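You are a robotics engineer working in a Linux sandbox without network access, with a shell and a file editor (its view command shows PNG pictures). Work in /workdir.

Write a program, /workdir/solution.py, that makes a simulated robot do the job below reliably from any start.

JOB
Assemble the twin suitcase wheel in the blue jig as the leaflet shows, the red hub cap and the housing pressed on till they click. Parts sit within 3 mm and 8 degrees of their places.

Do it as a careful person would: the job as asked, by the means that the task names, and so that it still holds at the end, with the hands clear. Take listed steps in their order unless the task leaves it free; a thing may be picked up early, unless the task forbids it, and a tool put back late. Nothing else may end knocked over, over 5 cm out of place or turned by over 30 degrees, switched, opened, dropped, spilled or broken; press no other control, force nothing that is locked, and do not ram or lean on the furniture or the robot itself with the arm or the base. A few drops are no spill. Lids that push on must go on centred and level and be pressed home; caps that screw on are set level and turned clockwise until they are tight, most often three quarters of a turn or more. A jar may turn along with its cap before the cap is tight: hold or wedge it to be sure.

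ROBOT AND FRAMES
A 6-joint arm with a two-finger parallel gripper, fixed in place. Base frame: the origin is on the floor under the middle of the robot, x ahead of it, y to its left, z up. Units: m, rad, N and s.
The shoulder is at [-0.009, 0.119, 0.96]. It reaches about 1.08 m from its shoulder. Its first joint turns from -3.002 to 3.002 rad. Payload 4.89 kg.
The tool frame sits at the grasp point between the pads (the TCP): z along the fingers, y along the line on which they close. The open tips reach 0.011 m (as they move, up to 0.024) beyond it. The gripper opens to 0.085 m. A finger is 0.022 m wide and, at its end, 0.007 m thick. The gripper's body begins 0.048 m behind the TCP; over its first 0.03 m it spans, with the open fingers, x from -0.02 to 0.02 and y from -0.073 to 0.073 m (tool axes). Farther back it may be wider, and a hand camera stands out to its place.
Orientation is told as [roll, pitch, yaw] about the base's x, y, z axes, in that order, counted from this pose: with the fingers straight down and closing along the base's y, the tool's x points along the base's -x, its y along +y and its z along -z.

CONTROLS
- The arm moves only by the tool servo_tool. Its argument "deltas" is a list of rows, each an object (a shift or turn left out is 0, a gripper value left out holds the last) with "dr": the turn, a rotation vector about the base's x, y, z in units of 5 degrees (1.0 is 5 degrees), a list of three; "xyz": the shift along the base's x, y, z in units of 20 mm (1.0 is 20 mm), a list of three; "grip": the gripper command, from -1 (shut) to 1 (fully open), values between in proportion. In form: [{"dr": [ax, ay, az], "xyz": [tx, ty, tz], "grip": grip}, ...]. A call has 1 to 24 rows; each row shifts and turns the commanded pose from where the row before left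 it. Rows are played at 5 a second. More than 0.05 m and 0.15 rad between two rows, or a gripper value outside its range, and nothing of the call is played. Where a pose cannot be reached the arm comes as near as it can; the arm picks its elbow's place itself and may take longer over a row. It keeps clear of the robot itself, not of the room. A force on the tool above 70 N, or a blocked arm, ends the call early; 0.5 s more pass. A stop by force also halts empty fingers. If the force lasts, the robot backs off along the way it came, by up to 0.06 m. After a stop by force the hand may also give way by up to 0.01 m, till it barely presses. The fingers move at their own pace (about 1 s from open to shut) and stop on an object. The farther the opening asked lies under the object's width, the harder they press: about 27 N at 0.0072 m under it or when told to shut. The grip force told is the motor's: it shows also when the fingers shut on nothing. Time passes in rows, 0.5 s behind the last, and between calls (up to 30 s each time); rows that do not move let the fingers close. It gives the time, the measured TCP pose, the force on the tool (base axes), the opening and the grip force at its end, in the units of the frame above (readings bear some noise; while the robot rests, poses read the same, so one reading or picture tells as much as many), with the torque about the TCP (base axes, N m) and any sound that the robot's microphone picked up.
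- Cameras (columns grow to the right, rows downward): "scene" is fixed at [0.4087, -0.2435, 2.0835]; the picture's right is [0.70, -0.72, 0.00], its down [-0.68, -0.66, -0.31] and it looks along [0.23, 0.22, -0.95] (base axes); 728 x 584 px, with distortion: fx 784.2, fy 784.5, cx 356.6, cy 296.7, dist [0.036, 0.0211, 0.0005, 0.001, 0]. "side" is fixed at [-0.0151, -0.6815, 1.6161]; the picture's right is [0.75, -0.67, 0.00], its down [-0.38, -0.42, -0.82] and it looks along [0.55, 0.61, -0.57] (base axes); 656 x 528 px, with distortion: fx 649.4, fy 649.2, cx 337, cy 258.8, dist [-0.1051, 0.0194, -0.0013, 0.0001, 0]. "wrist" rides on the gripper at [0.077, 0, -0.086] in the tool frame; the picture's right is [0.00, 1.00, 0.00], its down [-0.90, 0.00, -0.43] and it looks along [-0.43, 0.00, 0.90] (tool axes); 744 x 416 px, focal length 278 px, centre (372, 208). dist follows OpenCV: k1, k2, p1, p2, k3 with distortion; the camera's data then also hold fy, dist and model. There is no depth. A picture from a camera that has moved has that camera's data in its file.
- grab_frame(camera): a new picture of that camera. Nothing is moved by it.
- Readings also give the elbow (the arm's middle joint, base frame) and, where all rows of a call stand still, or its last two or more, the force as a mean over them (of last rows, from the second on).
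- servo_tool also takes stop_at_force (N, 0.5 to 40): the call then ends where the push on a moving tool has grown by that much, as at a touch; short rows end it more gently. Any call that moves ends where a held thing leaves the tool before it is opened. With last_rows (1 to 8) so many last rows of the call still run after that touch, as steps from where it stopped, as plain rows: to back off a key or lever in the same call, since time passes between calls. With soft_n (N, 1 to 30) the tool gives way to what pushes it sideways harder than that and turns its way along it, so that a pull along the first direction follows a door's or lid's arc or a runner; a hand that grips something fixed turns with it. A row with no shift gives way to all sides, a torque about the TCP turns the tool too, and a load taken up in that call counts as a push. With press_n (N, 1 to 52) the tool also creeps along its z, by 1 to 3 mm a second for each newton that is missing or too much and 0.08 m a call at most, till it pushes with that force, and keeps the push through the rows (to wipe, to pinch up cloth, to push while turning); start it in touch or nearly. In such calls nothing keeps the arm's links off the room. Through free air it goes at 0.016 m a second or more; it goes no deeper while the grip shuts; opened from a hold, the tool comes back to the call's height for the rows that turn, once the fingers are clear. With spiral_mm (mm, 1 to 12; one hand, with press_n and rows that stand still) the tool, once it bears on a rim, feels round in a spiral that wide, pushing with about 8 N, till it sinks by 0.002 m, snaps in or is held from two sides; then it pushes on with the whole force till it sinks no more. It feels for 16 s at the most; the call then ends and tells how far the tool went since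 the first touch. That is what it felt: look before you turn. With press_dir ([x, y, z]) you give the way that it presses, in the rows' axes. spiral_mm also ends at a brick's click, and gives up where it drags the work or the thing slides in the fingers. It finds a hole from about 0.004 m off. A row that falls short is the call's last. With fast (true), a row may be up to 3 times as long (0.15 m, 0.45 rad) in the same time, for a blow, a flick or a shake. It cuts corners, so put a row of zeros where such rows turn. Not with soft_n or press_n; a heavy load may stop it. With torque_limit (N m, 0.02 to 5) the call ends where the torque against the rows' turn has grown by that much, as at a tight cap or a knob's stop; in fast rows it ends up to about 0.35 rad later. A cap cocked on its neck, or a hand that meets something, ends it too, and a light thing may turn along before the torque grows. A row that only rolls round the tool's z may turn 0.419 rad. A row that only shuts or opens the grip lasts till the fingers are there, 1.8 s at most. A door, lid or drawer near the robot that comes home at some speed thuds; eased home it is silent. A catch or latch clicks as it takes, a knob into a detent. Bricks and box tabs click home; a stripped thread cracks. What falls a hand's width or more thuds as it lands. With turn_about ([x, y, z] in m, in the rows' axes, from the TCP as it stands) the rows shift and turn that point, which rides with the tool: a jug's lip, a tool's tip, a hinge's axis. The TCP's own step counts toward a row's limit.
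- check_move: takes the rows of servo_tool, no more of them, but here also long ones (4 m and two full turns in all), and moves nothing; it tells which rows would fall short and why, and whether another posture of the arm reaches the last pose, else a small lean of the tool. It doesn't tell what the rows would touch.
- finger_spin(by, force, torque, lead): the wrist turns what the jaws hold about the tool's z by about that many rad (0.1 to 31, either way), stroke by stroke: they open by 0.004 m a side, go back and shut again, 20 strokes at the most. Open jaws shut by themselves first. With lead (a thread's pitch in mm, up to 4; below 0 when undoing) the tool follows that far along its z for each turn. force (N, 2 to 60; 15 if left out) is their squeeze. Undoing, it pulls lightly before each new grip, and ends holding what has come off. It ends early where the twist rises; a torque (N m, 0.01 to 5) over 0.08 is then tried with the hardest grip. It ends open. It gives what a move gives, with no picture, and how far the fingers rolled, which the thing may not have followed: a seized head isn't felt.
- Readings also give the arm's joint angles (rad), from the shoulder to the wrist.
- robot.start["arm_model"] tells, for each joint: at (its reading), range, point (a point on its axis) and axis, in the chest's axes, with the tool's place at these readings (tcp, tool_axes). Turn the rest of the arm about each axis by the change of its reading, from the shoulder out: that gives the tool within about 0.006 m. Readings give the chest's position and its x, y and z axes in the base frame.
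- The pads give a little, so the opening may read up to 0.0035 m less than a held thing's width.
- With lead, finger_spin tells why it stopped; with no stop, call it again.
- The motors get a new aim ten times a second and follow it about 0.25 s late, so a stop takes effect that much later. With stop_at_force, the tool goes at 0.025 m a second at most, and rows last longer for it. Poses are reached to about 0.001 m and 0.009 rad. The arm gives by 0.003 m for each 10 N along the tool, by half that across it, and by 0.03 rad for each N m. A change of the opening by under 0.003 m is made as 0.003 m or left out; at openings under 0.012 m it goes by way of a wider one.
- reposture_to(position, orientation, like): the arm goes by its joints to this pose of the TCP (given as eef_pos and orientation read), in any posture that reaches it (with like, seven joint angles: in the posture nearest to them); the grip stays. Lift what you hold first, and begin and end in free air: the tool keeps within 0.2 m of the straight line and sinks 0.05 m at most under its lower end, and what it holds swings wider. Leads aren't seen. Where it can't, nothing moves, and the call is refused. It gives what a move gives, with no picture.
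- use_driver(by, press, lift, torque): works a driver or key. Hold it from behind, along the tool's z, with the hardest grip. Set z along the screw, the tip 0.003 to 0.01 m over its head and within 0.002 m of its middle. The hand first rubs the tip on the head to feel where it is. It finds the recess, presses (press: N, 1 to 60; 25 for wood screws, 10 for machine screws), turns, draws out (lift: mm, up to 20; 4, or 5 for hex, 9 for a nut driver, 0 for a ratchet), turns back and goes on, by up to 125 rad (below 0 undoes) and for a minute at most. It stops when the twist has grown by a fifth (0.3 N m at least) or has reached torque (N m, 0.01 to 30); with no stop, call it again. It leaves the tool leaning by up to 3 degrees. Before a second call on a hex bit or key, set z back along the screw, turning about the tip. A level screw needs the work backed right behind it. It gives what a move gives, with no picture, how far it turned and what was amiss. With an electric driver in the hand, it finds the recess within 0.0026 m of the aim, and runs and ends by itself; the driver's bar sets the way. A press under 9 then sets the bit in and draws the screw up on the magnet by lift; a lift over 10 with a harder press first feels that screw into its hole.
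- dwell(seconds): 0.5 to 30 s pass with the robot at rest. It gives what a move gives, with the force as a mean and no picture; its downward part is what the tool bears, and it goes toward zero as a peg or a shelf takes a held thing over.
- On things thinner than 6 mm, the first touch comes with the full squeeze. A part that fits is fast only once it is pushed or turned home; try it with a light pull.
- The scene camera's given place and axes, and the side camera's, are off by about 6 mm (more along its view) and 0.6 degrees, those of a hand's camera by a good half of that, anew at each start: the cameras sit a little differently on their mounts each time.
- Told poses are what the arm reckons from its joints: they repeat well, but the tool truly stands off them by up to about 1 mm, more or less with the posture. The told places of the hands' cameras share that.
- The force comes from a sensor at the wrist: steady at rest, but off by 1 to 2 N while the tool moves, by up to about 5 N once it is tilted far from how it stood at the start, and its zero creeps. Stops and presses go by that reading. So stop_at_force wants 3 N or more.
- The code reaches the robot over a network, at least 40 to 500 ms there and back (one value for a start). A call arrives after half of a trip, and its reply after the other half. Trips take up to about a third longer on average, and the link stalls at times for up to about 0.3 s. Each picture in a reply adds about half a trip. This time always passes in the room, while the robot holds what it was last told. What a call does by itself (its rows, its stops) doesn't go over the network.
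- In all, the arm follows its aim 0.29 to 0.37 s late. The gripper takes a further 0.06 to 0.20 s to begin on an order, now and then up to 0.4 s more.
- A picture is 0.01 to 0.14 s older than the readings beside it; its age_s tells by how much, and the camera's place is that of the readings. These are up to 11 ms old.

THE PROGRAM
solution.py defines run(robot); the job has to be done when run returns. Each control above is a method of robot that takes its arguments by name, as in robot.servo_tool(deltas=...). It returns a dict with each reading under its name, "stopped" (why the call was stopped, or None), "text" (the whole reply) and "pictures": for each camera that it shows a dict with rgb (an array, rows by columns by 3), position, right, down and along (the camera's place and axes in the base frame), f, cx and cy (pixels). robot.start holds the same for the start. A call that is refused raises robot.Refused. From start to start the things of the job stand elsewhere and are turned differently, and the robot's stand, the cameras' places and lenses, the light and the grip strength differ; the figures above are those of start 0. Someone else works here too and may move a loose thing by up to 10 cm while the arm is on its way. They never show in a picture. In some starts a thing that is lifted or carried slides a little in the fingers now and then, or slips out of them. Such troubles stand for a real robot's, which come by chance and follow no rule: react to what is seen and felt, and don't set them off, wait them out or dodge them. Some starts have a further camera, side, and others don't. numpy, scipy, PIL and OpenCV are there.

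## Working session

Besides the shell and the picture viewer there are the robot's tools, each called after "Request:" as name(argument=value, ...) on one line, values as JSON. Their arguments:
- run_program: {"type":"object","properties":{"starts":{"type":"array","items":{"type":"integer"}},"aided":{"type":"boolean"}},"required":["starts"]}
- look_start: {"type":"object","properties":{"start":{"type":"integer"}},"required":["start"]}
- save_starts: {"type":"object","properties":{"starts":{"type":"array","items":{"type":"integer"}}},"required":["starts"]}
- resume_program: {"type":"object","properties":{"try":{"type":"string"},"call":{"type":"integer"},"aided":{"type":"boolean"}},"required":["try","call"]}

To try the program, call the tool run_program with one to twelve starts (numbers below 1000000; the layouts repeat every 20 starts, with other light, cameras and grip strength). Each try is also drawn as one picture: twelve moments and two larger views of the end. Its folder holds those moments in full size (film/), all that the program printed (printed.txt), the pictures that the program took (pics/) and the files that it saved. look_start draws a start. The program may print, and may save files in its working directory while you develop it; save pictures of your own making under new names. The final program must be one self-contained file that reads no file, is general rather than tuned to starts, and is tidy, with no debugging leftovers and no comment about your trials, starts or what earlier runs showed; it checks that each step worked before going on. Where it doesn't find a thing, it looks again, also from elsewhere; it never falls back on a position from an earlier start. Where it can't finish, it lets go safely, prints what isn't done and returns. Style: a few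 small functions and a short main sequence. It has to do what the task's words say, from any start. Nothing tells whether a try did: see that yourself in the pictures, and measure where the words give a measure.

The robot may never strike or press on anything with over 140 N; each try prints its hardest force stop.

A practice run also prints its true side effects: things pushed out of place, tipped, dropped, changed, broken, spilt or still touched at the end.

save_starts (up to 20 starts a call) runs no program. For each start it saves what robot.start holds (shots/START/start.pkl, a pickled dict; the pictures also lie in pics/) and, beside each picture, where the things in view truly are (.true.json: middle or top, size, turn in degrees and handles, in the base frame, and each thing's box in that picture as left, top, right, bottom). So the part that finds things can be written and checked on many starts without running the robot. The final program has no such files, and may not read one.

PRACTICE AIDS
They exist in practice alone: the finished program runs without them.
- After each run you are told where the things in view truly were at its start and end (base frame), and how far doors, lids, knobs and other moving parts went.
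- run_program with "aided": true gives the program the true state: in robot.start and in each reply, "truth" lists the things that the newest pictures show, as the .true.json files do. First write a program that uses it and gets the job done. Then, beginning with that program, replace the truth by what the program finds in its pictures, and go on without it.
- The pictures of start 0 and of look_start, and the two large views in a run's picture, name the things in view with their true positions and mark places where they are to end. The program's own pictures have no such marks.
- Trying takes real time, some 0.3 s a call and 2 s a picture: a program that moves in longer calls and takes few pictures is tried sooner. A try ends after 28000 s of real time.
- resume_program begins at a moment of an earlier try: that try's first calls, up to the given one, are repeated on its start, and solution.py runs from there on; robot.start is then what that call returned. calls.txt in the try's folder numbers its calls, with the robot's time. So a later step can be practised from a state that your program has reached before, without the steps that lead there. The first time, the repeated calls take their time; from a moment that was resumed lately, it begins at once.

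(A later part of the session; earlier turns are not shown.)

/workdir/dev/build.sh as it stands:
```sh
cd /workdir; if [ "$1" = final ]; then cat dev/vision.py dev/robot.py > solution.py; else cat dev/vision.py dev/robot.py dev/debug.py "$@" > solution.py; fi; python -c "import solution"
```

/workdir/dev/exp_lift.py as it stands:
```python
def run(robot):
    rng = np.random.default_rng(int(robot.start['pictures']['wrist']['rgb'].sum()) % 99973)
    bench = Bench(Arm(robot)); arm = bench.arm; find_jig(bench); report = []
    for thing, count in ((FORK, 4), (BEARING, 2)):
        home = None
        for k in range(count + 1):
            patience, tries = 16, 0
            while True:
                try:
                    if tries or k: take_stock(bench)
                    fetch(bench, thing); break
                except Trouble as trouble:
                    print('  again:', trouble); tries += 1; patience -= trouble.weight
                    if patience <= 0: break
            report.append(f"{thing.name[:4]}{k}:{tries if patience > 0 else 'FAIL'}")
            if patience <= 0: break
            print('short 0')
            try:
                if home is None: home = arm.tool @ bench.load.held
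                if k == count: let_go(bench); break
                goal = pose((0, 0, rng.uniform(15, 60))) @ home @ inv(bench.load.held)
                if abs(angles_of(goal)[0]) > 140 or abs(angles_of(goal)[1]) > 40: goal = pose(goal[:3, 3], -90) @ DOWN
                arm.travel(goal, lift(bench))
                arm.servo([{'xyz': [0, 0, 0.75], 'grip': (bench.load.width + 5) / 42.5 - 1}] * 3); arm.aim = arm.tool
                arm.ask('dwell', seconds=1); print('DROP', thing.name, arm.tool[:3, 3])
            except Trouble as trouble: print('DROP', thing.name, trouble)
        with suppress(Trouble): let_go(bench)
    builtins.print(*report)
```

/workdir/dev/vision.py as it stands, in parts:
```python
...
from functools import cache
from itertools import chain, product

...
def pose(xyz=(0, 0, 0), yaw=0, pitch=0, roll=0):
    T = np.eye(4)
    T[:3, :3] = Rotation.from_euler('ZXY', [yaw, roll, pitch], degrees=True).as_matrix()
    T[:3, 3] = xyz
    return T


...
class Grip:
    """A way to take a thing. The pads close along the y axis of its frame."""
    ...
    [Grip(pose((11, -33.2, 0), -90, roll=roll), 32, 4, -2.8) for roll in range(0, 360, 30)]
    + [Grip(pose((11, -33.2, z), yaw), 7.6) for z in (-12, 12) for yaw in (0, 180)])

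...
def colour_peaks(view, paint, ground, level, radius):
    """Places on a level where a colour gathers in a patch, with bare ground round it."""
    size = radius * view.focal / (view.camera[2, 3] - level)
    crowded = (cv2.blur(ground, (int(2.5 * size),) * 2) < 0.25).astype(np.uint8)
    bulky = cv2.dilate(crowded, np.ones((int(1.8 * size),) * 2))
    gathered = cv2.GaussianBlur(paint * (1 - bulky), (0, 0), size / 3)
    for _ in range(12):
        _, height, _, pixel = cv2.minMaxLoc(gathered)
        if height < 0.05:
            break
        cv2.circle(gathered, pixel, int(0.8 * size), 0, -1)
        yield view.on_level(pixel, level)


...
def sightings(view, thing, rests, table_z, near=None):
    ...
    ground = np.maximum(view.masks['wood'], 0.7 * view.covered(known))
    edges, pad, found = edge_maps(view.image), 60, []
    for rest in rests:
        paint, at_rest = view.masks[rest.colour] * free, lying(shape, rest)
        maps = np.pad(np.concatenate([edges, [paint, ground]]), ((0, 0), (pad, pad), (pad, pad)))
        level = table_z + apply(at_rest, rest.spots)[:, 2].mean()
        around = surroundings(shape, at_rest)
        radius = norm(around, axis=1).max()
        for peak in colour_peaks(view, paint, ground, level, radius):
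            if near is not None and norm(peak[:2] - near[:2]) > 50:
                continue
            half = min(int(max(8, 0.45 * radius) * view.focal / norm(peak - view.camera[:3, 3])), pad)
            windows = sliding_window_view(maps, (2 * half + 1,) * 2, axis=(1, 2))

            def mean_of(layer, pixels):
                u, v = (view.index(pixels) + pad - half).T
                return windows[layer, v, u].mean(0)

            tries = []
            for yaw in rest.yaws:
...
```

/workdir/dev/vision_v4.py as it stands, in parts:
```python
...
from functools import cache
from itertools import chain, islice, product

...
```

```bash
cd /workdir; sed -n 340,662p dev/robot.py; cat dev/t_b2.py; cat dev/t_bd.py; cat dev/t_re.py
```

```text
def plan_grasp(bench, thing, T, views):
    """The best grasp of a part that the arm reaches, or None."""
    too_far = []
    for grasp in grasps_in_order(bench, thing, T, views):
        if not any(np.allclose(angles_of(grasp.tool), angles) for angles in too_far):
            above = pose((0, 0, 30)) @ grasp.tool @ pose((0, 0, -55))
            if bench.arm.reaches(above, grasp.tool, pose((0, 0, 100)) @ grasp.tool):
                return grasp
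            too_far.append(angles_of(grasp.tool))
    return None


# ---------------------------------------------------------------- handling a part

def holding(bench):
    return bench.load is not None and abs(bench.arm.width - bench.load.width) < 3


def pick(bench, grasp):
    arm, part = bench.arm, grasp.tool @ grasp.held
    before = grasp.tool @ pose((0, 0, -55))
    missed_here = any(norm((miss - grasp.tool)[:3, 3]) < 20 for miss in bench.misses)
    bench.misses.append(grasp.tool)
    arm.travel(pose((0, 0, 30)) @ before, bench.z + 105)
    arm.grip(grasp.width + 14)
    arm.settle(before)
    bench.load = grasp
    if missed_here or fit([bench.look()], grasp.thing.shape, part, part, (1, 1, 1, 0, 0, 0), (3, 2, 1.5)).quality > 0.3:
        arm.move(grasp.tool, 5, touch=6)
    if norm((arm.tool - grasp.tool)[:3, 3]) < 3:
        arm.grip(0)
    if not holding(bench):
        raise Trouble(f'the {grasp.thing.name} has moved or was missed')
    bench.misses.pop()
    for view in bench.overviews.values():
        view.blockers.append((grasp.thing.shape, part))
    centred = grasp.held[1, 3]
    grasp.held = inv(arm.tool) @ part
    grasp.held[1, 3] = centred


def lift(bench):
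    """Raise the held part clear of everything. Returns the tool's height."""
    z = bench.z + 95 + apply(bench.load.held, bench.load.thing.shape.corners)[:, 2].max()
    bench.arm.move(pose((0, 0, 15)) @ bench.arm.aim, 5)
    bench.arm.rise(z)
    return z


def fit_slid(view, shape, guess, pads, sideways):
    """The best fit of a part that has slid down and swung between the pads, and perhaps shifted across them."""
    guesses = (pads @ pose((0, 0, down), pitch=swing) @ inv(pads) @ guess
               for down in range(0, 25, 4) for swing in (0, -15, 15))
    return max((fit([view], shape, T, pads, (sideways, 0.7, 3, 0.1, 5, 1), (8, 5, 3, 2, 1.5)) for T in guesses),
               key=lambda found: found.quality)


def in_hand(bench):
    """Look how the part sits in the fingers. Returns its pose in the tool's frame."""
    load, view = bench.load, bench.look()
    if not holding(bench):
        raise Trouble(f'the {load.thing.name} slipped out')
    shape, guess, pads = load.thing.shape, view.tool @ load.held, view.tool @ pose((0, 0, reach(load.width) - 4))
    firm = fit([view], shape, guess, pads, (0.2, 0.7, 0.15, 0.1, 0.1, 1), (4, 3, 2, 1.5))
    slid, shifted = (fit_slid(view, shape, guess, pads, sideways) for sideways in (0.2, 3))
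    if shifted.quality > max(firm.quality, slid.quality) + 0.12:
        slid = shifted
    sunk = (inv(pads) @ slid.pose @ inv(guess) @ pads)[2, 3]
    has_slid = slid.quality > max(0.45, firm.quality + (0 if abs(sunk) > 1.5 else 0.25))
    load.held = inv(view.tool) @ (slid if has_slid else firm).pose
    if has_slid and sunk > load.thing.play:
        raise Trouble(f'the {load.thing.name} has slid too far in the fingers')
    return load.held


def release(bench):
    bench.arm.grip(bench.load.width + 14)
    bench.load = None


PATCH = turned([(radius, 0) for radius in (15, 35, 55)])


def hard_to_take(thing, T):
    """Whether a part is the right way up, but turned too far for the wrist."""
    angles = [abs(angles_of(grasp.tool)) for grasp in final_grasps(thing, T)]
    return min((yaw for yaw, *lean in angles if max(lean) < 60), default=0) > 120


def spot_cost(bench, spot, down):
    """How cramped a spot is for the part and the hand, and how near the table's front edge."""
    tool = spot @ down
    hand = apply(pose((0, 0, -12)) @ tool, hand_points(bench.load.width + 24))
    hand = np.maximum(hand[hand[:, 2] < bench.z + 80], (-np.inf, -np.inf, bench.z))
    cramped = 3 * bench.unclear(hand, ['table']) + bench.unclear(apply(spot, PATCH), ['table']) + bench.meets(hand, 15)
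    toward_edge = (max(0, bench.jig[0, 3] - spot[0, 3] - 90) / 140) ** 2 + max(0, -tool[0, 2]) / 4
    return cramped + toward_edge + norm((tool - bench.arm.tool)[:3]) / 5000


def bare_spots(bench, down):
    """Places in reach to lay the held part down in the tool pose down, the best first and well apart."""
    yaws = [yaw for yaw in (-115, -90, -65, -40, 0, 40, 90)
            if not hard_to_take(bench.load.thing, pose(yaw=yaw) @ down @ bench.load.held)]
    places = apply(bench.jig, box(range(-190, 36, 25), range(-225, 226, 25), [0]))
    spots = [pose(place, yaw) for place, yaw in product(places, yaws) if yaw < 60 or place[1] > 150]
    spots = sorted((spot for spot in spots if forearm_height(spot @ down) > bench.z + 150),
                   key=lambda spot: spot_cost(bench, spot, down))
    while spots:
        spot = spots.pop(0)
        drawn_back = spot @ down @ pose((0, 0, -40))
        above = pose((0, 0, 100)) @ drawn_back
        if bench.arm.reaches(upright(above), above, drawn_back):
            yield spot
            spots = [other for other in spots if norm((other - spot)[:3, 3]) > 60]


def lowered(bench, tool, z, leeway):
    """Carry the held part over at height z and feel for the table. Returns whether it got within leeway of it."""
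    try:
        bench.arm.travel(pose((0, 0, z - tool[2, 3])) @ tool, z)
        if bench.arm.move(pose((0, 0, leeway)) @ tool, 10, touch=5):
            return False
        bench.arm.move(pose((0, 0, -2)) @ tool, 2, touch=4)
        return True
    except Trouble:
        if not holding(bench):
            raise
        return False


def lay_down(bench):
    """Put the held part down on a bare stretch of the table. Returns where."""
    arm, down = bench.arm, way_down(bench.load, gap=-1)[1]
    if down is None:
        down = pose((0, 0, -lowest(DOWN @ bench.load.held, bench.load.thing.shape.corners))) @ DOWN
    z = lift(bench)
    for leeway, spot in zip((10, 25, 25, 25, 40, 40), bare_spots(bench, down)):
        if lowered(bench, spot @ down, z, leeway):
            release(bench)
            arm.move(arm.aim @ pose((0, 0, -25)), 8)
            return spot[:3, 3]
    raise Trouble(f'there is no room to lay the {bench.load.thing.name} down')


def drag_cost(bench, part, tool, way):
    """How soon the part or the hand would meet the jig, and how bare and near the middle the way ends."""
    points = np.vstack([part, apply(tool, hand_points(4))])
    blocked = np.maximum.accumulate([bench.meets(points + length * way, -1) for length in range(0, 41, 5)]).sum()
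    end = np.r_[tool[:2, 3], bench.z] + 50 * way
    return blocked + 2 * bench.unclear(end + ring(15, 0), ['table']) + norm(end - apply(bench.jig, (-110, 0, 0))) / 200


def drag_clear(bench, thing, T):
    """Put the shut fingers lightly on top of a part and draw it the way that is most open."""
    arm, part = bench.arm, apply(pose((0, 0, 2)) @ T, thing.shape.points)
    top = part[part[:, 2] > part[:, 2].max() - 2].mean(0) + (0, 0, reach(0))
    tools = [pose(top + shift, yaw) @ DOWN for shift in box((0, -5, 5), (0, -5, 5), [0]) for yaw in (0, -45, -90)]
    tool, way = min(product(tools, ring(1, 0)[::2]), key=lambda option: drag_cost(bench, part, *option))
    arm.grip(0)
    arm.travel(pose((0, 0, 25)) @ tool, bench.z + 105)
    arm.move(pose((0, 0, -7)) @ tool, 2, touch=3)
    if arm.tool[2, 3] < tool[2, 3] + 2:
        arm.servo([{}] * 4 + rows_between(arm.aim, pose(40 * way) @ arm.aim, 16), press_n=4, stop_at_force=10)
        arm.aim = arm.tool


def fetch(bench, thing):
    """Take a part as it has to be held, laying it down anew as often as that needs."""
    hints = []
    for _ in range(5):
        T, views = locate(bench, thing, hints)
        if not (grasp := plan_grasp(bench, thing, T, views)):
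            drag_clear(bench, thing, T)
            raise Stuck(f'the {thing.name} lies where the fingers cannot take it')
        pick(bench, grasp)
        if grasp.final:
            return
        hints = [lay_down(bench)]
    raise Trouble(f'the {thing.name} could not be turned the right way up')


def let_go(bench):
    """Empty the hand without dropping anything, and take it clear."""
    if holding(bench):
        lay_down(bench)
    elif bench.load:
        release(bench)
    bench.arm.rise(bench.z + 150)


# ---------------------------------------------------------------- the assembly

@dataclass
class Step:
    thing: Thing
    place: tuple                # the part's seat in the jig
    direction: tuple            # the way in which it goes on
    depth: float                # how far it goes on
    shorts: tuple = (0, 5)      # how far short of its seat it may sit till it is pressed home
    clicks: bool = False

    def seat(self, jig):
        return jig @ pose(self.place), jig[:3, :3] @ self.direction


DOWNWARD, ALONG_STEM = (0, 0, -1), (0, 1, 0)
STEPS = [Step(PIN, (0, 0, 16), DOWNWARD, 5, (0, 2)),
         Step(WHEEL, (0, 0, 28.5), DOWNWARD, 46),
         Step(FORK, (0, 0, 41), DOWNWARD, 33),
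         Step(WHEEL, (0, 0, 53.5), DOWNWARD, 21),
         Step(CAP, (0, 0, 61.5), DOWNWARD, 7, (0, 2.8), clicks=True),
         Step(BEARING, (11, -42, 41), ALONG_STEM, 27, (0, 5, 10, 15)),
         Step(HOUSING, (11, -47, 41), ALONG_STEM, 17, clicks=True)]


def put_on(bench, step):
    """Carry the held part to its seat and slide it on; where it meets a rim, try a little aside."""
    arm, (seat, way) = bench.arm, step.seat(bench.jig)
    entry = pose(-(step.depth + 6) * way) @ seat
    arm.travel(pose((0, 0, 25) - 15 * way) @ entry @ inv(bench.load.held), lift(bench))
    arm.move(entry @ inv(in_hand(bench)), 8)
    for a, b in ((0, 0), (0, 0), (1.5, 0), (-1.5, 0), (0, 1.5), (0, -1.5)):
        aside, held = pose((a, 0, 0) + b * np.cross(way, (1, 0, 0))), in_hand(bench)
        arm.settle(aside @ entry @ inv(held))
        arm.move(aside @ pose(3 * way) @ seat @ inv(held), 2, touch=6)
        if (seat - arm.tool @ held)[:3, 3] @ way < min(0.55 * step.depth, 6):
            return release(bench)
        arm.move(entry @ inv(held), 4)
    raise Trouble(f'the {step.thing.name} would not go on')


def press_home(bench, step):
    """Push on the part's back with the shut fingers till it clicks."""
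    arm, (seat, way) = bench.arm, step.seat(bench.jig)
    if step.thing is CAP:
        touch = seat @ pose((0, 0, 11), yaw=-90) @ DOWN @ pose((0, 0, -reach(0)))
    else:
        touch = seat @ pose((0, -31.5, -2), yaw=-90, pitch=10) @ DOWN @ pose((-11, 0, -reach(0)))
    before = pose(-10 * way) @ touch
    arm.rise(bench.z + 110)
    arm.grip(0)
    arm.travel(before, bench.z + 110)
    arm.settle(before)
    arm.move(pose(4 * way) @ touch, 2, touch=4)
    arm.press(way, (15, 27, 38, 50), 12)
    if not arm.snapped:
        raise Trouble(f'the {step.thing.name} did not click')


def is_on(bench, step):
    """Whether the part is seen on its seat, from one side or another."""
    (seat, way), thing = step.seat(bench.jig), step.thing
    rest = next(rest for rest in thing.rests if rest.slack)
    freedom = 1 + 3 * abs(np.r_[step.direction, 0, 0, 0])
    for yaw in (0, -70, 70):
        view = bench.look_at(apply(bench.jig, (0, -20, 40)), yaw, -15, 180)
        view.blockers = [(shape, T) for shape, T in view.blockers if not np.allclose(T, seat)]
        for short in step.shorts:
            found = fit([view], thing.shape, pose(-short * way) @ seat, seat, freedom)
            if (found.quality > 0.52 and view.shows(rest.colour, apply(found.pose, rest.spots)).mean() > 0.3
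                    and (found.pose - seat)[:3, 3] @ way < 3):
                return True
    return False


def check(bench, step):
    if not is_on(bench, step):
        raise Trouble(f'the {step.thing.name} is not on its seat')


def do_step(bench, step, again):
    if not (again and is_on(bench, step)):
        bench.arm.snapped = False
        fetch(bench, step.thing)
        put_on(bench, step)
        check(bench, step)
    if step.clicks and not bench.arm.snapped:
        press_home(bench, step)
        check(bench, step)
    bench.fixed.append((step.thing.shape, step.seat(bench.jig)[0]))


def steps_done(bench):
    return max(0, len(bench.fixed) - 1)


def take_stock(bench):
    """After a mishap, empty the hand and see which parts still sit in the jig."""
    let_go(bench)
    bench.overviews.clear()
    while steps_done(bench) and not is_on(bench, STEPS[steps_done(bench) - 1]):
        bench.fixed.pop()


def assemble(bench):
    """Do the steps in their order, going on from what still sits after a mishap."""
    again, patience = False, 30
    while steps_done(bench) < len(STEPS):
        try:
            if again:
                take_stock(bench)
            do_step(bench, STEPS[steps_done(bench)], again)
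            again = False
        except Trouble as trouble:
            again, patience = True, patience - trouble.weight
            if patience <= 0:
                raise
            print('Trying again:', trouble)


def run(robot):
    bench = Bench(Arm(robot))
    try:
        find_jig(bench)
        assemble(bench)
        print('Done: all parts are on, and the hub cap and the housing clicked.')
    except Trouble as trouble:
        print(f'Not done: {trouble}. Still to put on:',
              ', '.join(step.thing.name for step in STEPS[steps_done(bench):]))
    with suppress(Trouble):
        let_go(bench)
from t_bd import *
import t_bd
run='runs/039_start243'; c=np.array((705,258,757.))
for n in (99,100,101):
    v=load(run,n); z=v.blockers[1][1][2,3]; rest=BEARING.rests[1]; known=list(v.blockers)
    free=1-v.covered(p for p in known if p[0] is not JIG.shape); ground=np.maximum(v.masks['wood'],.7*v.covered(known))
    at=lying(BEARING.shape,rest); level=z+apply(at,rest.spots)[:,2].mean(); radius=norm(surroundings(BEARING.shape,at),axis=1).max()
    print(n,[np.round(p[:2]).tolist() for p in colour_peaks(v,v.masks['light']*free,ground,level,radius)])
    print('   ',[(round(float(s.score),2),s.place[:2].round().tolist()) for s in sightings(v,BEARING,BEARING.rests,z,c)])
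import sys,glob,pickle,time
from ov import crop
exec(open('dev/vision.py').read()+open('dev/robot.py').read())
np.set_printoptions(precision=0,suppress=True,linewidth=200)
TH={t.name:t for t in (JIG,PIN,WHEEL,FORK,CAP,BEARING,HOUSING)}
def load(run,n):
    pic,tool,w,table,mount,bl,truth=pickle.load(open(f'{run}/v{n:03d}.pkl','rb'))
    pic['rgb']=cv2.imdecode(pic['rgb'],1); v=View(pic,tool,w,table,mount,[(TH[k].shape,T) for k,T in bl]); v.table=table; v.truth=truth; return v
if __name__=='__main__':
    rows=[]
    for run,n,th,c in (('runs/039_start243',101,BEARING,(705,258,757)),('runs/039_start255',57,FORK,(815,-229,769))):
        vs=[load(run,k) for k in (n-2,n-1,n)]; z=vs[0].blockers[1][1][2,3]; c=np.array(c,float)
        res=sorted(((tr*f.evidence,f.quality,np.mean([v.shows(r.colour,apply(f.pose,r.spots)) for v in vs]),f.pose) for r,tr,f in fits_near(vs,th,z,c)),key=lambda r:-r[0])
        for r in res[:4]: print(th.name,'ev %.0f q %.2f col %.2f'%r[:3],r[3][:3,3],angles_of(r[3]@DOWN))
        ims=[crop(v,[(th.shape,res[0][3])] if res else [],v.project([c])[0],80,60,3) for v in vs]
        v=vs[1]; m=np.dstack([v.masks['light'],v.masks['dark'],v.masks['wood']*.5])*255; v.rgb=m.astype(np.uint8); ims.append(crop(v,[],v.project([c])[0],80,60,3))
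        rows.append(np.hstack(ims))
    cv2.imwrite('view/a.png',np.vstack(rows))
"""measure again on recorded views; prints what differs from the record.  t_re.py NAMEPART RUNGLOB.."""
import sys,glob,pickle,re,time; sys.path.insert(0,'/workdir')
exec(open('dev/vision.py').read()+open('dev/robot.py').read())
from multiprocessing import Pool
np.set_printoptions(precision=0,suppress=True,linewidth=200); cv2.setNumThreads(1)
TH={t.name:t for t in (JIG,PIN,WHEEL,FORK,CAP,BEARING,HOUSING)}
def load(run,n):
    pic,tool,w,table,mount,bl,truth=pickle.load(open(f'{run}/v{n:03d}.pkl','rb'))
    pic['rgb']=cv2.imdecode(pic['rgb'],1); return View(pic,tool,w,table,mount,[(TH[k].shape,T) for k,T in bl])
def one(c):
    run,n,name,T0,q0=c; vs=[load(run,k) for k in (n-2,n-1,n)]; th=TH[name]; t0=time.time()
    b=Bench(None); b.fixed=vs[0].blockers[1:]; b.jig=b.fixed[0][1]; near=vs[1].tool[:3,3]+(40,0,0)
    T=measure(b,vs,th,near); dt=time.time()-t0
    if T is None and T0 is None: return None,dt
    if T is not None and T0 is not None:
        d=min(norm(apply(T@s,th.shape.corners)-apply(T0,th.shape.corners),axis=1).max() for s in th.turns(3))
        if d<2: return None,dt
    else: d=-1
    q=fit(vs,th.shape,T,T,(0,)*6,(1.5,)).quality if T is not None else 0
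    return f"{run[-3:]}:{n} {name} was q={q0:.2f} now q={q:.2f} d={d:.1f} {angles_of(T@DOWN) if T is not None else ''}",dt
if __name__=='__main__':
    cases=[]
    for run in sorted(sum((glob.glob(a) for a in sys.argv[2:]),[])):
        fits={f[1]:f for f in pickle.load(open(run+'/fits.pkl','rb')) if f[0]=='measure'}
        for n,name,none in re.findall(r'^MEAS v(\d+) ([a-z ]+?) (none|q=)',open(run+'/log.txt').read(),re.M):
            if re.search(sys.argv[1],name): cases.append((run,int(n),name,*((None,0) if none=='none' else fits[int(n)][3:5])))
    with Pool(2) as p: res=p.map(one,cases,1)
    for r,_ in res:
        if r: print(r)
    print(len(res),'cases, mean time',np.mean([r[1] for r in res]))
```

```bash
cd /workdir; cp dev/vision.py dev/vision_v8.py; cp dev/robot.py dev/robot_v8.py
python - <<'E'
s=open('dev/vision.py').read()
s=s.replace("from itertools import chain, product","from itertools import chain, islice, product")
old='''    for _ in range(12):
        _, height, _, pixel = cv2.minMaxLoc(gathered)
        if height < 0.05:
            break
'''
new='''    while True:
        _, height, _, pixel = cv2.minMaxLoc(gathered)
        if height < 0.05:
            return
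'''
assert old in s; s=s.replace(old,new)
old='''        for peak in colour_peaks(view, paint, ground, level, radius):
            if near is not None and norm(peak[:2] - near[:2]) > 50:
                continue
'''
new='''        peaks = colour_peaks(view, paint, ground, level, radius)
        for peak in islice((peak for peak in peaks if near is None or norm(peak[:2] - near[:2]) < 50), 16):
'''
assert old in s; s=s.replace(old,new)
old="""    + [Grip(pose((11, -33.2, z), yaw), 7.6) for z in (-12, 12) for yaw in (0, 180)])"""
new="""    + [Grip(pose((11, -33.2, z), yaw), 7.6) for z in (-12, 12) for yaw in (0, 180)], least=0.47)"""
assert old in s; s=s.replace(old,new)
open('dev/vision.py','w').write(s)
E
cd dev; cd ..; export PYTHONPATH=$PYTHONPATH:dev; timeout 500 python dev/t_b2.py | cut -c1-300; timeout 300 python dev/t_bd.py
```

```text
99 [[886.0, 212.0], [604.0, 238.0], [782.0, 256.0], [868.0, 191.0], [872.0, 224.0], [905.0, 235.0], [622.0, 248.0], [854.0, 202.0], [586.0, 228.0], [602.0, 262.0], [622.0, 225.0], [672.0, 186.0], [584.0, 251.0], [605.0, 216.0], [797.0, 240.0], [765.0, 272.0], [697.0, 473.0], [794.0, 285.0], [771.0, 
    [(0.71, [704.0, 259.0]), (0.41, [707.0, 266.0]), (0.3, [703.0, 264.0])]
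100 [[593.0, 248.0], [702.0, 484.0], [880.0, 220.0], [612.0, 252.0], [774.0, 266.0], [606.0, 233.0], [597.0, 267.0], [730.0, 482.0], [681.0, 491.0], [586.0, 231.0], [580.0, 261.0], [574.0, 244.0], [673.0, 463.0], [669.0, 191.0], [734.0, 511.0], [845.0, 194.0], [846.0, 250.0], [708.0, 517.0], [699.0,
    [(0.79, [703.0, 259.0]), (0.47, [768.0, 262.0]), (0.3, [695.0, 256.0]), (0.2, [754.0, 256.0]), (0.18, [753.0, 269.0])]
101 [[605.0, 258.0], [782.0, 276.0], [874.0, 234.0], [766.0, 261.0], [624.0, 246.0], [585.0, 266.0], [798.0, 291.0], [586.0, 240.0], [624.0, 273.0], [603.0, 282.0], [794.0, 249.0], [883.0, 255.0], [772.0, 300.0], [757.0, 286.0], [810.0, 265.0], [672.0, 197.0], [605.0, 226.0], [858.0, 215.0], [701.0,
    [(0.72, [705.0, 259.0]), (0.46, [706.0, 251.0]), (0.31, [708.0, 253.0])]
thrust bearing ev 487 q 0.79 col 0.93 [705. 258. 758.] [-0.  0.  0.]
thrust bearing ev 485 q 0.79 col 0.93 [705. 258. 758.] [-0.  0.  0.]
thrust bearing ev 483 q 0.79 col 0.93 [705. 258. 758.] [-0.  0.  0.]
thrust bearing ev 407 q 0.80 col 0.93 [705. 259. 758.] [-0.  0.  0.]
fork ev 78 q 0.52 col 1.00 [ 808. -202.  777.] [ -0. -36.  25.]
fork ev 72 q 0.51 col 1.00 [ 808. -202.  777.] [ -1. -30.  24.]
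fork ev 67 q 0.50 col 1.00 [ 808. -202.  777.] [ -1. -31.  24.]
fork ev 60 q 0.49 col 1.00 [ 808. -202.  777.] [ -1. -30.  24.]
```

```bash
cd /workdir; ls runs | tail -45 | tr '\n' ' '; for r in runs/03[6-9]_*; do grep -c '^MEAS' $r/log.txt 2>/dev/null; done | paste -sd+ | bc; export PYTHONPATH=$PYTHONPATH:dev; timeout 560 python dev/t_re.py 'fork|bearing' 'runs/039_*'
```

```text
034_start213 034_start214 034_start215 034_start216 034_start217 034_start218 034_start219 034_start220 034_start225 034_start227 034_start230 035_start240 035_start241 035_start242 035_start243 035_start244 035_start245 035_start246 035_start247 035_start248 035_start249 035_start250 035_start251 036_start241 036_start245 037_start242 037_start243 037_start246 037_start249 038_start242 038_start243 038_start245 038_start252 038_start253 038_start254 038_start255 038_start256 038_start257 038_start258 039_start243 039_start252 039_start254 039_start255 039_start257 039_start258 bash: bc: command not found
```

```bash
cd /workdir; ps aux | grep -c 't_re.py'; diff dev/vision_v8.py dev/vision.py; export PYTHONPATH=$PYTHONPATH:dev; (timeout 2400 python dev/t_re.py 'fork|bearing' 'runs/039_*' > view/re1.txt 2>&1 &) ; sleep 5; cat runs/039_*/log.txt | grep -cE '^MEAS v[0-9]+ (fork|thrust)'
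```

```text
1
9c9
< from itertools import chain, product
---
> from itertools import chain, islice, product
241c241
<     + [Grip(pose((11, -33.2, z), yaw), 7.6) for z in (-12, 12) for yaw in (0, 180)])
---
>     + [Grip(pose((11, -33.2, z), yaw), 7.6) for z in (-12, 12) for yaw in (0, 180)], least=0.47)
418c418
<     for _ in range(12):
---
>     while True:
421c421
<             break
---
>             return
469,471c469,470
<         for peak in colour_peaks(view, paint, ground, level, radius):
<             if near is not None and norm(peak[:2] - near[:2]) > 50:
<                 continue
---
>         peaks = colour_peaks(view, paint, ground, level, radius)
>         for peak in islice((peak for peak in peaks if near is None or norm(peak[:2] - near[:2]) < 50), 16):
118
```

```bash
cd /workdir; for i in $(seq 56); do if pgrep -f t_re.py >/dev/null; then sleep 10; else break; fi; done; cat view/re1.txt
```

```text
(no output)
```

```bash
cd /workdir; pgrep -af t_re.py; cat view/re1.txt; top -bn1 | head -12
```

```text
243:101 thrust bearing was q=0.00 now q=0.79 d=-1.0 [-0.  0.  0.]
243:114 thrust bearing was q=0.00 now q=0.79 d=-1.0 [-0.  0.  0.]
255:57 fork was q=0.00 now q=0.53 d=-1.0 [ -0. -36.  25.]
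255:75 fork was q=0.00 now q=0.50 d=-1.0 [ -0. -36.  25.]
255:81 fork was q=0.00 now q=0.52 d=-1.0 [ -1. -31.  25.]
255:90 fork was q=0.00 now q=0.50 d=-1.0 [ -0. -35.  25.]
255:101 fork was q=0.00 now q=0.52 d=-1.0 [ -1. -35.  25.]
255:119 fork was q=0.00 now q=0.53 d=-1.0 [  0. -37.  25.]
255:122 fork was q=0.00 now q=0.53 d=-1.0 [ -1. -32.  25.]
255:134 fork was q=0.00 now q=0.50 d=-1.0 [ -0. -35.  26.]
118 cases, mean time 14.342817019608061
top - 14:27:18 up 15:41,  0 users,  load average: 0.00, 0.29, 0.84
Tasks: 78 total, 1 running, 77 sleep, 0 d-sleep, 0 stopped, 0 zombie
%Cpu(s):  0.0 us,  0.0 sy,  0.0 ni,100.0 id,  0.0 wa,  0.0 hi,  0.0 si,  0.0 st 
MiB Mem :   3984.7 total,   3670.8 free,    343.4 used,    188.9 buff/cache     
MiB Swap:      0.0 total,      0.0 free,      0.0 used.   3641.3 avail Mem 

  PID USER      PR  NI    VIRT    RES    SHR S  %CPU  %MEM     TIME+ COMMAND
    1 root      10 -10   66392  13852   9900 S   5.0   0.3   5:20.50 process_a+
  440 root      20   0   43008  27892   5640 S   5.0   0.7   4:49.78 python3.13
    2 root      20   0       0      0      0 S   0.0   0.0   0:00.02 kthreadd
    3 root      20   0       0      0      0 S   0.0   0.0   0:00.00 pool_work+
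    4 root       0 -20       0      0      0 I   0.0   0.0   0:00.00 kworker/R+
```

```bash
cd /workdir; sh dev/build.sh final; awk 'length>120' solution.py | wc -l; grep -nE 'open\(|pickle|imwrite|truth|np\.load|np\.save' solution.py; python -m pyflakes solution.py 2>&1 | head; wc -l solution.py; md5sum solution.py; cp solution.py dev/solution_final_v9.py; cp dev/vision.py dev/vision_v9.py; cp dev/robot.py dev/robot_v9.py
```

```text
0
python3.13: No module named pyflakes
1184 solution.py
0922ce873810db0686d2167637284990  solution.py
```

Request:
run_program(starts=[260,261,262,263,264,265,266,267,268,269,270,271])

```text
start 260: the program ran to its end; ended at 546 s after 302 calls; force stops 0; side effects: none; picture: runs/040_start260/film.png
truly, at the start (base frame, m): axle pin middle [0.733, 0.333, 0.766], turned 91.0 degrees; suitcase wheel middle [0.894, 0.175, 0.746], turned 126.0 degrees; suitcase wheel middle [0.609, 0.143, 0.746], turned 150.0 degrees; wheel fork middle [0.826, -0.178, 0.768], turned 0.0 degrees; thrust bearing middle [0.745, -0.172, 0.763], turned 0.0 degrees; hub cap middle [0.895, -0.12, 0.746], turned 17.0 degrees; wheel housing middle [0.68, -0.038, 0.76], turned -3.0 degrees; fork rest middle [0.785, -0.173, 0.751], turned -90.0 degrees
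truly, at the end (base frame, m): axle pin middle [0.77, 0.061, 0.782], turned 1.0 degrees; suitcase wheel middle [0.77, 0.061, 0.769], turned 51.0 degrees; suitcase wheel middle [0.77, 0.061, 0.794], turned 60.0 degrees; wheel fork middle [0.778, 0.034, 0.781], turned 0.0 degrees; thrust bearing middle [0.781, 0.019, 0.781], turned 0.0 degrees; hub cap middle [0.77, 0.061, 0.807], turned -73.0 degrees; wheel housing middle [0.781, -0.002, 0.781], turned 0.0 degrees; fork rest middle [0.785, -0.173, 0.751], turned -90.0 degrees; leaflet middle [1.062, -0.038, 0.873], turned -87.0 degrees
truly, parts that move: white card box inner wall turns from 90 (shut) to 0 (open) degrees: -0 at the start, -0 to -0 on the way, -0 at the end; white card box wall top turns from 90 (shut) to 0 (open) degrees: -0 at the start, -0 to -0 on the way, -0 at the end; white card box front wall turns from 90 (shut) to 0 (open) degrees: -0 at the start, -0 to -0 on the way, -0 at the end; white card box left front ear turns from 90 (shut) to 0 (open) degrees: -0 at the start, -0 to -0 on the way, -0 at the end; white card box right front ear turns from 90 (shut) to 0 (open) degrees: -0 at the start, -0 to -0 on the way, -0 at the end; stapler arm turns from 0 (shut) to 9 (open) degrees: -0 at the start, -0 to -0 on the way, -0 at the end
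Done: all parts are on, and the hub cap and the housing clicked.

start 261: the program ran to its end; ended at 616 s after 308 calls; force stops 0; side effects: none; picture: runs/040_start261/film.png
truly, at the start (base frame, m): axle pin middle [0.596, 0.167, 0.766], turned 38.0 degrees; suitcase wheel middle [0.719, 0.128, 0.746], turned 6.0 degrees; suitcase wheel middle [0.569, 0.089, 0.746], turned 79.0 degrees; wheel fork middle [0.797, -0.203, 0.768], turned 7.0 degrees; thrust bearing middle [0.715, -0.209, 0.763], turned 7.0 degrees; hub cap middle [0.625, 0.007, 0.746], turned 117.0 degrees; wheel housing middle [0.598, -0.073, 0.76], turned -20.0 degrees; fork rest middle [0.755, -0.203, 0.751], turned -83.0 degrees
truly, at the end (base frame, m): axle pin middle [0.72, 0.011, 0.782], turned -51.0 degrees; suitcase wheel middle [0.72, 0.011, 0.794], turned -83.0 degrees; suitcase wheel middle [0.72, 0.011, 0.769], turned -11.0 degrees; wheel fork middle [0.728, -0.016, 0.781], turned 0.0 degrees; thrust bearing middle [0.731, -0.031, 0.781], turned 0.0 degrees; hub cap middle [0.72, 0.011, 0.807], turned 28.0 degrees; wheel housing middle [0.731, -0.052, 0.781], turned 0.0 degrees; fork rest middle [0.755, -0.203, 0.751], turned -83.0 degrees; leaflet middle [1.038, 0.07, 0.873], turned -97.0 degrees
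truly, parts that move: white card box inner wall turns from 90 (shut) to 0 (open) degrees: -0 at the start, -0 to -0 on the way, -0 at the end
Done: all parts are on, and the hub cap and the housing clicked.

start 262: the program ran to its end; ended at 622 s after 314 calls; force stops 0; side effects: none; picture: runs/040_start262/film.png
truly, at the start (base frame, m): axle pin middle [0.569, 0.015, 0.766], turned 17.0 degrees; suitcase wheel middle [0.883, 0.072, 0.746], turned 0.0 degrees; suitcase wheel middle [0.636, 0.228, 0.746], turned 5.0 degrees; wheel fork middle [0.832, -0.087, 0.768], turned -6.0 degrees; thrust bearing middle [0.752, -0.073, 0.763], turned -6.0 degrees; hub cap middle [0.905, -0.064, 0.746], turned 28.0 degrees; wheel housing middle [0.633, -0.035, 0.76], turned -17.0 degrees; fork rest middle [0.792, -0.077, 0.751], turned -96.0 degrees
truly, at the end (base frame, m): axle pin middle [0.77, 0.111, 0.782], turned -73.0 degrees; suitcase wheel middle [0.77, 0.111, 0.794], turned -89.0 degrees; suitcase wheel middle [0.77, 0.111, 0.769], turned -85.0 degrees; wheel fork middle [0.778, 0.084, 0.781], turned 0.0 degrees; thrust bearing middle [0.781, 0.068, 0.781], turned 0.0 degrees; hub cap middle [0.77, 0.111, 0.807], turned -62.0 degrees; wheel housing middle [0.781, 0.047, 0.781], turned 0.0 degrees; fork rest middle [0.792, -0.077, 0.751], turned -96.0 degrees; leaflet middle [1.056, 0.186, 0.873], turned -85.0 degrees
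Done: all parts are on, and the hub cap and the housing clicked.

start 263: the program ran to its end; ended at 730 s after 343 calls; force stops 0; side effects: none; picture: runs/040_start263/film.png
truly, at the start (base frame, m): axle pin middle [0.495, 0.051, 0.766], turned 99.0 degrees; suitcase wheel middle [0.599, 0.246, 0.746], turned 8.0 degrees; suitcase wheel middle [0.8, 0.266, 0.746], turned -143.0 degrees; wheel fork middle [0.799, -0.132, 0.768], turned 14.0 degrees; thrust bearing middle [0.719, -0.147, 0.763], turned 14.0 degrees; hub cap middle [0.819, 0.0, 0.746], turned 30.0 degrees; wheel housing middle [0.573, -0.009, 0.76], turned 12.0 degrees; fork rest middle [0.758, -0.137, 0.751], turned -76.0 degrees
truly, at the end (base frame, m): axle pin middle [0.72, 0.061, 0.782], turned 55.0 degrees; suitcase wheel middle [0.72, 0.061, 0.769], turned -82.0 degrees; suitcase wheel middle [0.72, 0.061, 0.794], turned 152.0 degrees; wheel fork middle [0.728, 0.034, 0.781], turned 0.0 degrees; thrust bearing middle [0.731, 0.019, 0.781], turned 0.0 degrees; hub cap middle [0.72, 0.061, 0.807], turned -54.0 degrees; wheel housing middle [0.731, -0.002, 0.781], turned 0.0 degrees; fork rest middle [0.758, -0.137, 0.751], turned -76.0 degrees; leaflet middle [0.986, 0.027, 0.873], turned -92.0 degrees
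truly, parts that move: white card box inner wall turns from 90 (shut) to 0 (open) degrees: -0 at the start, -0 to -0 on the way, -0 at the end; stapler arm turns from 0 (shut) to 9 (open) degrees: -0 at the start, -0 to -0 on the way, -0 at the end
Trying again: the wheel has moved or was missed
Done: all parts are on, and the hub cap and the housing clicked.

start 264: the program ran to its end; ended at 641 s after 312 calls; force stops 0; side effects: none; picture: runs/040_start264/film.png
truly, at the start (base frame, m): axle pin middle [0.612, -0.022, 0.766], turned -154.0 degrees; suitcase wheel middle [0.83, -0.046, 0.746], turned -28.0 degrees; suitcase wheel middle [0.771, 0.193, 0.746], turned -134.0 degrees; wheel fork middle [0.774, -0.174, 0.768], turned 0.0 degrees; thrust bearing middle [0.692, -0.169, 0.763], turned 0.0 degrees; hub cap middle [0.835, 0.036, 0.746], turned 44.0 degrees; wheel housing middle [0.717, -0.264, 0.76], turned -16.0 degrees
truly, at the end (base frame, m): axle pin middle [0.72, 0.011, 0.782], turned 116.0 degrees; suitcase wheel middle [0.72, 0.011, 0.794], turned -113.0 degrees; suitcase wheel middle [0.72, 0.011, 0.769], turned 136.0 degrees; wheel fork middle [0.728, -0.016, 0.781], turned 0.0 degrees; thrust bearing middle [0.731, -0.031, 0.781], turned 0.0 degrees; hub cap middle [0.72, 0.011, 0.807], turned -46.0 degrees; wheel housing middle [0.731, -0.052, 0.781], turned 0.0 degrees; fork rest middle [0.732, -0.169, 0.751], turned -90.0 degrees; leaflet middle [1.016, -0.066, 0.873], turned -90.0 degrees
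truly, parts that move: stapler arm turns from 0 (shut) to 9 (open) degrees: -0 at the start, -0 to -0 on the way, -0 at the end
Done: all parts are on, and the hub cap and the housing clicked.

start 265: the program ran to its end; ended at 732 s after 405 calls; force stops 0; side effects: none; picture: runs/040_start265/film.png
truly, at the start (base frame, m): axle pin middle [0.691, 0.291, 0.766], turned -128.0 degrees; suitcase wheel middle [0.565, 0.298, 0.746], turned -19.0 degrees; suitcase wheel middle [0.837, 0.225, 0.746], turned 158.0 degrees; wheel fork middle [0.765, -0.037, 0.768], turned 11.0 degrees; thrust bearing middle [0.684, -0.047, 0.763], turned 11.0 degrees; hub cap middle [0.772, 0.052, 0.746], turned 160.0 degrees; wheel housing middle [0.556, 0.098, 0.76], turned 28.0 degrees; roll of webbing middle [0.59, 0.605, 0.75], turned -90.0 degrees
truly, at the end (base frame, m): axle pin middle [0.72, 0.161, 0.782], turned 142.0 degrees; suitcase wheel middle [0.72, 0.161, 0.769], turned -109.0 degrees; suitcase wheel middle [0.72, 0.161, 0.794], turned 67.0 degrees; wheel fork middle [0.728, 0.134, 0.781], turned 0.0 degrees; thrust bearing middle [0.731, 0.118, 0.781], turned 0.0 degrees; hub cap middle [0.72, 0.161, 0.807], turned 142.0 degrees; wheel housing middle [0.731, 0.097, 0.781], turned 0.0 degrees; fork rest middle [0.724, -0.04, 0.751], turned -79.0 degrees; leaflet middle [1.034, 0.222, 0.873], turned -82.0 degrees
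truly, parts that move: stapler arm turns from 0 (shut) to 9 (open) degrees: -0 at the start, -0 to -0 on the way, -0 at the end; white card box inner wall turns from 90 (shut) to 0 (open) degrees: -0 at the start, -0 to -0 on the way, -0 at the end; white card box wall top turns from 90 (shut) to 0 (open) degrees: -0 at the start, -0 to -0 on the way, -0 at the end; white card box front wall turns from 90 (shut) to 0 (open) degrees: -0 at the start, -0 to -0 on the way, -0 at the end; white card box left front ear turns from 90 (shut) to 0 (open) degrees: -0 at the start, -0 to -0 on the way, -0 at the end; white card box right front ear turns from 90 (shut) to 0 (open) degrees: -0 at the start, -0 to -0 on the way, -0 at the end
Trying again: the housing has slid too far in the fingers
Trying again: stopped in row 3: the held thing left the tool; the commanded pose is now the measured one
Done: all parts are on, and the hub cap and the housing clicked.

start 266: the program ran to its end; ended at 763 s after 361 calls; force stops 0; side effects: none; picture: runs/040_start266/film.png
truly, at the start (base frame, m): axle pin middle [0.684, 0.187, 0.766], turned 143.0 degrees; suitcase wheel middle [0.512, 0.13, 0.746], turned -83.0 degrees; suitcase wheel middle [0.761, 0.125, 0.746], turned -138.0 degrees; wheel fork middle [0.747, -0.188, 0.768], turned -27.0 degrees; thrust bearing middle [0.677, -0.146, 0.763], turned -27.0 degrees; hub cap middle [0.795, 0.27, 0.746], turned 134.0 degrees; wheel housing middle [0.554, -0.099, 0.76], turned 20.0 degrees; fork rest middle [0.712, -0.164, 0.751], turned -117.0 degrees
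truly, at the end (base frame, m): axle pin middle [0.67, 0.061, 0.782], turned 52.0 degrees; suitcase wheel middle [0.67, 0.061, 0.769], turned -173.0 degrees; suitcase wheel middle [0.67, 0.06, 0.794], turned 150.0 degrees; wheel fork middle [0.678, 0.034, 0.781], turned 0.0 degrees; thrust bearing middle [0.681, 0.018, 0.781], turned 0.0 degrees; hub cap middle [0.67, 0.061, 0.807], turned 44.0 degrees; wheel housing middle [0.681, -0.003, 0.781], turned 0.0 degrees; fork rest middle [0.712, -0.164, 0.751], turned -117.0 degrees; leaflet middle [0.975, 0.096, 0.873], turned -100.0 degrees
truly, parts that move: stapler arm turns from 0 (shut) to 9 (open) degrees: -0 at the start, -0 to -0 on the way, -0 at the end; white card box inner wall turns from 90 (shut) to 0 (open) degrees: -0 at the start, -0 to -0 on the way, -0 at the end; white card box wall top turns from 90 (shut) to 0 (open) degrees: -0 at the start, -0 to -0 on the way, -0 at the end; white card box right front ear turns from 90 (shut) to 0 (open) degrees: -0 at the start, -0 to -0 on the way, -0 at the end
Trying again: stopped in row 6: the held thing left the tool; the commanded pose is now the measured one
Done: all parts are on, and the hub cap and the housing clicked.

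start 267: the program ran to its end; ended at 1035 s after 545 calls; force stops 0; side effects: none; picture: runs/040_start267/film.png
truly, at the start (base frame, m): axle pin middle [0.795, 0.031, 0.766], turned 110.0 degrees; suitcase wheel middle [0.751, 0.246, 0.746], turned -58.0 degrees; suitcase wheel middle [0.494, 0.107, 0.746], turned -10.0 degrees; wheel fork middle [0.735, -0.089, 0.768], turned -1.0 degrees; thrust bearing middle [0.654, -0.082, 0.763], turned -1.0 degrees; hub cap middle [0.6, -0.212, 0.746], turned 16.0 degrees; wheel housing middle [0.539, -0.117, 0.76], turned 2.0 degrees; fork rest middle [0.694, -0.083, 0.751], turned -91.0 degrees
truly, at the end (base frame, m): axle pin middle [0.67, 0.111, 0.782], turned 20.0 degrees; suitcase wheel middle [0.67, 0.11, 0.794], turned -147.0 degrees; suitcase wheel middle [0.67, 0.11, 0.769], turned -61.0 degrees; wheel fork middle [0.678, 0.084, 0.781], turned 0.0 degrees; thrust bearing middle [0.681, 0.068, 0.781], turned -177.0 degrees; hub cap middle [0.67, 0.111, 0.807], turned -75.0 degrees; wheel housing middle [0.681, 0.047, 0.781], turned 0.0 degrees; fork rest middle [0.686, -0.085, 0.751], turned -91.0 degrees; leaflet middle [0.967, 0.201, 0.873], turned -95.0 degrees
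truly, parts that move: stapler arm turns from 0 (shut) to 9 (open) degrees: -0 at the start, -0 to -0 on the way, -0 at the end
Trying again: the fork has moved or was missed
Trying again: the fork has moved or was missed
Trying again: the fork has moved or was missed
Trying again: the fork has moved or was missed
Trying again: the fork has moved or was missed
Done: all parts are on, and the hub cap and the housing clicked.

start 268: the program ran to its end; ended at 528 s after 307 calls; force stops 0; side effects: none; picture: runs/040_start268/film.png
truly, at the start (base frame, m): axle pin middle [0.799, -0.059, 0.766], turned 102.0 degrees; suitcase wheel middle [0.667, 0.097, 0.746], turned 117.0 degrees; suitcase wheel middle [0.714, -0.14, 0.746], turned 142.0 degrees; wheel fork middle [0.784, -0.286, 0.768], turned -15.0 degrees; thrust bearing middle [0.706, -0.26, 0.763], turned -15.0 degrees; hub cap middle [0.488, -0.187, 0.746], turned -166.0 degrees; wheel housing middle [0.569, -0.107, 0.76], turned 28.0 degrees; fork rest middle [0.745, -0.271, 0.751], turned -105.0 degrees
truly, at the end (base frame, m): axle pin middle [0.67, -0.039, 0.782], turned 26.0 degrees; suitcase wheel middle [0.67, -0.039, 0.794], turned 24.0 degrees; suitcase wheel middle [0.67, -0.039, 0.769], turned 65.0 degrees; wheel fork middle [0.678, -0.066, 0.781], turned 0.0 degrees; thrust bearing middle [0.681, -0.081, 0.781], turned 0.0 degrees; hub cap middle [0.67, -0.039, 0.807], turned 133.0 degrees; wheel housing middle [0.681, -0.102, 0.781], turned 0.0 degrees; fork rest middle [0.745, -0.271, 0.751], turned -105.0 degrees; leaflet middle [0.952, -0.001, 0.873], turned -91.0 degrees
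truly, parts that move: stapler arm turns from 0 (shut) to 9 (open) degrees: -0 at the start, -0 to -0 on the way, -0 at the end; white card box inner wall turns from 90 (shut) to 0 (open) degrees: -0 at the start, -0 to -0 on the way, -0 at the end
Done: all parts are on, and the hub cap and the housing clicked.

start 269: the program ran to its end; ended at 556 s after 306 calls; force stops 0; side effects: none; picture: runs/040_start269/film.png
truly, at the start (base frame, m): axle pin middle [0.541, 0.076, 0.766], turned 102.0 degrees; suitcase wheel middle [0.68, 0.184, 0.746], turned -57.0 degrees; suitcase wheel middle [0.522, 0.136, 0.746], turned 93.0 degrees; wheel fork middle [0.771, -0.173, 0.768], turned -17.0 degrees; thrust bearing middle [0.695, -0.144, 0.763], turned -17.0 degrees; hub cap middle [0.589, 0.022, 0.746], turned 105.0 degrees; wheel housing middle [0.542, -0.103, 0.76], turned -32.0 degrees; roll of webbing middle [0.54, 0.505, 0.75], turned -90.0 degrees; packet of rings middle [0.665, 0.5, 0.75], turned 4.0 degrees
truly, at the end (base frame, m): axle pin middle [0.67, 0.06, 0.782], turned 12.0 degrees; suitcase wheel middle [0.67, 0.06, 0.794], turned -144.0 degrees; suitcase wheel middle [0.67, 0.061, 0.769], turned 19.0 degrees; wheel fork middle [0.678, 0.034, 0.781], turned 0.0 degrees; thrust bearing middle [0.681, 0.018, 0.781], turned 0.0 degrees; hub cap middle [0.67, 0.06, 0.807], turned 15.0 degrees; wheel housing middle [0.681, -0.003, 0.781], turned 0.0 degrees; fork rest middle [0.733, -0.156, 0.751], turned -107.0 degrees; leaflet middle [0.993, 0.051, 0.873], turned -88.0 degrees
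Done: all parts are on, and the hub cap and the housing clicked.

start 270: the program ran to its end; ended at 592 s after 317 calls; force stops 0; side effects: none; picture: runs/040_start270/film.png
truly, at the start (base frame, m): axle pin middle [0.732, 0.082, 0.766], turned 47.0 degrees; suitcase wheel middle [0.871, -0.04, 0.746], turned 157.0 degrees; suitcase wheel middle [0.824, 0.075, 0.746], turned 79.0 degrees; wheel fork middle [0.865, -0.277, 0.768], turned -13.0 degrees; thrust bearing middle [0.787, -0.253, 0.763], turned -13.0 degrees; hub cap middle [0.694, -0.146, 0.746], turned -121.0 degrees; wheel housing middle [0.661, -0.232, 0.76], turned 20.0 degrees; fork rest middle [0.826, -0.262, 0.751], turned -103.0 degrees
truly, at the end (base frame, m): axle pin middle [0.77, -0.039, 0.782], turned -43.0 degrees; suitcase wheel middle [0.77, -0.039, 0.794], turned 68.0 degrees; suitcase wheel middle [0.77, -0.039, 0.768], turned -10.0 degrees; wheel fork middle [0.778, -0.066, 0.781], turned 0.0 degrees; thrust bearing middle [0.781, -0.082, 0.781], turned 0.0 degrees; hub cap middle [0.77, -0.039, 0.807], turned 149.0 degrees; wheel housing middle [0.781, -0.103, 0.781], turned 0.0 degrees; fork rest middle [0.826, -0.262, 0.751], turned -103.0 degrees; leaflet middle [1.075, -0.126, 0.873], turned -90.0 degrees
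truly, parts that move: stapler arm turns from 0 (shut) to 9 (open) degrees: -0 at the start, -0 to -0 on the way, -0 at the end
Done: all parts are on, and the hub cap and the housing clicked.

start 271: the program ran to its end; ended at 1346 s after 647 calls; force stops 0; side effects: none; picture: runs/040_start271/film.png
truly, at the start (base frame, m): axle pin middle [0.841, 0.014, 0.766], turned 133.0 degrees; suitcase wheel middle [0.616, -0.137, 0.746], turned 173.0 degrees; suitcase wheel middle [0.616, 0.071, 0.746], turned 37.0 degrees; wheel fork middle [0.818, -0.22, 0.768], turned -21.0 degrees; thrust bearing middle [0.744, -0.187, 0.763], turned -21.0 degrees; hub cap middle [0.559, -0.27, 0.746], turned -126.0 degrees; wheel housing middle [0.527, -0.103, 0.76], turned -1.0 degrees
truly, at the end (base frame, m): axle pin middle [0.72, 0.011, 0.782], turned 57.0 degrees; suitcase wheel middle [0.72, 0.01, 0.768], turned 82.0 degrees; suitcase wheel middle [0.72, 0.011, 0.794], turned -40.0 degrees; wheel fork middle [0.728, -0.016, 0.781], turned 0.0 degrees; thrust bearing middle [0.731, -0.032, 0.781], turned -180.0 degrees; hub cap middle [0.72, 0.011, 0.807], turned 143.0 degrees; wheel housing middle [0.731, -0.053, 0.781], turned 0.0 degrees; fork rest middle [0.782, -0.202, 0.751], turned -111.0 degrees; leaflet middle [1.044, -0.041, 0.873], turned -95.0 degrees
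truly, parts that move: white card box inner wall turns from 90 (shut) to 0 (open) degrees: -0 at the start, -0 to -0 on the way, -0 at the end; white card box wall top turns from 90 (shut) to 0 (open) degrees: -0 at the start, -0 to -0 on the way, -0 at the end; white card box front wall turns from 90 (shut) to 0 (open) degrees: -0 at the start, -0 to -0 on the way, -0 at the end; white card box left front ear turns from 90 (shut) to 0 (open) degrees: -0 at the start, -0 to -0 on the way, -0 at the end; white card box right front ear turns from 90 (shut) to 0 (open) degrees: -0 at the start, -0 to -0 on the way, -0 at the end; stapler arm turns from 0 (shut) to 9 (open) degrees: -0 at the start, -0 to -0 on the way, -0 at the end
Trying again: stopped in row 2: the held thing left the tool; the commanded pose is now the measured one
Trying again: the wheel has moved or was missed
Trying again: stopped in row 4: the held thing left the tool; the commanded pose is now the measured one
Trying again: the thrust bearing has moved or was missed
Trying again: stopped in row 24: the held thing left the tool; the commanded pose is now the measured one
Done: all parts are on, and the hub cap and the housing clicked.
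```

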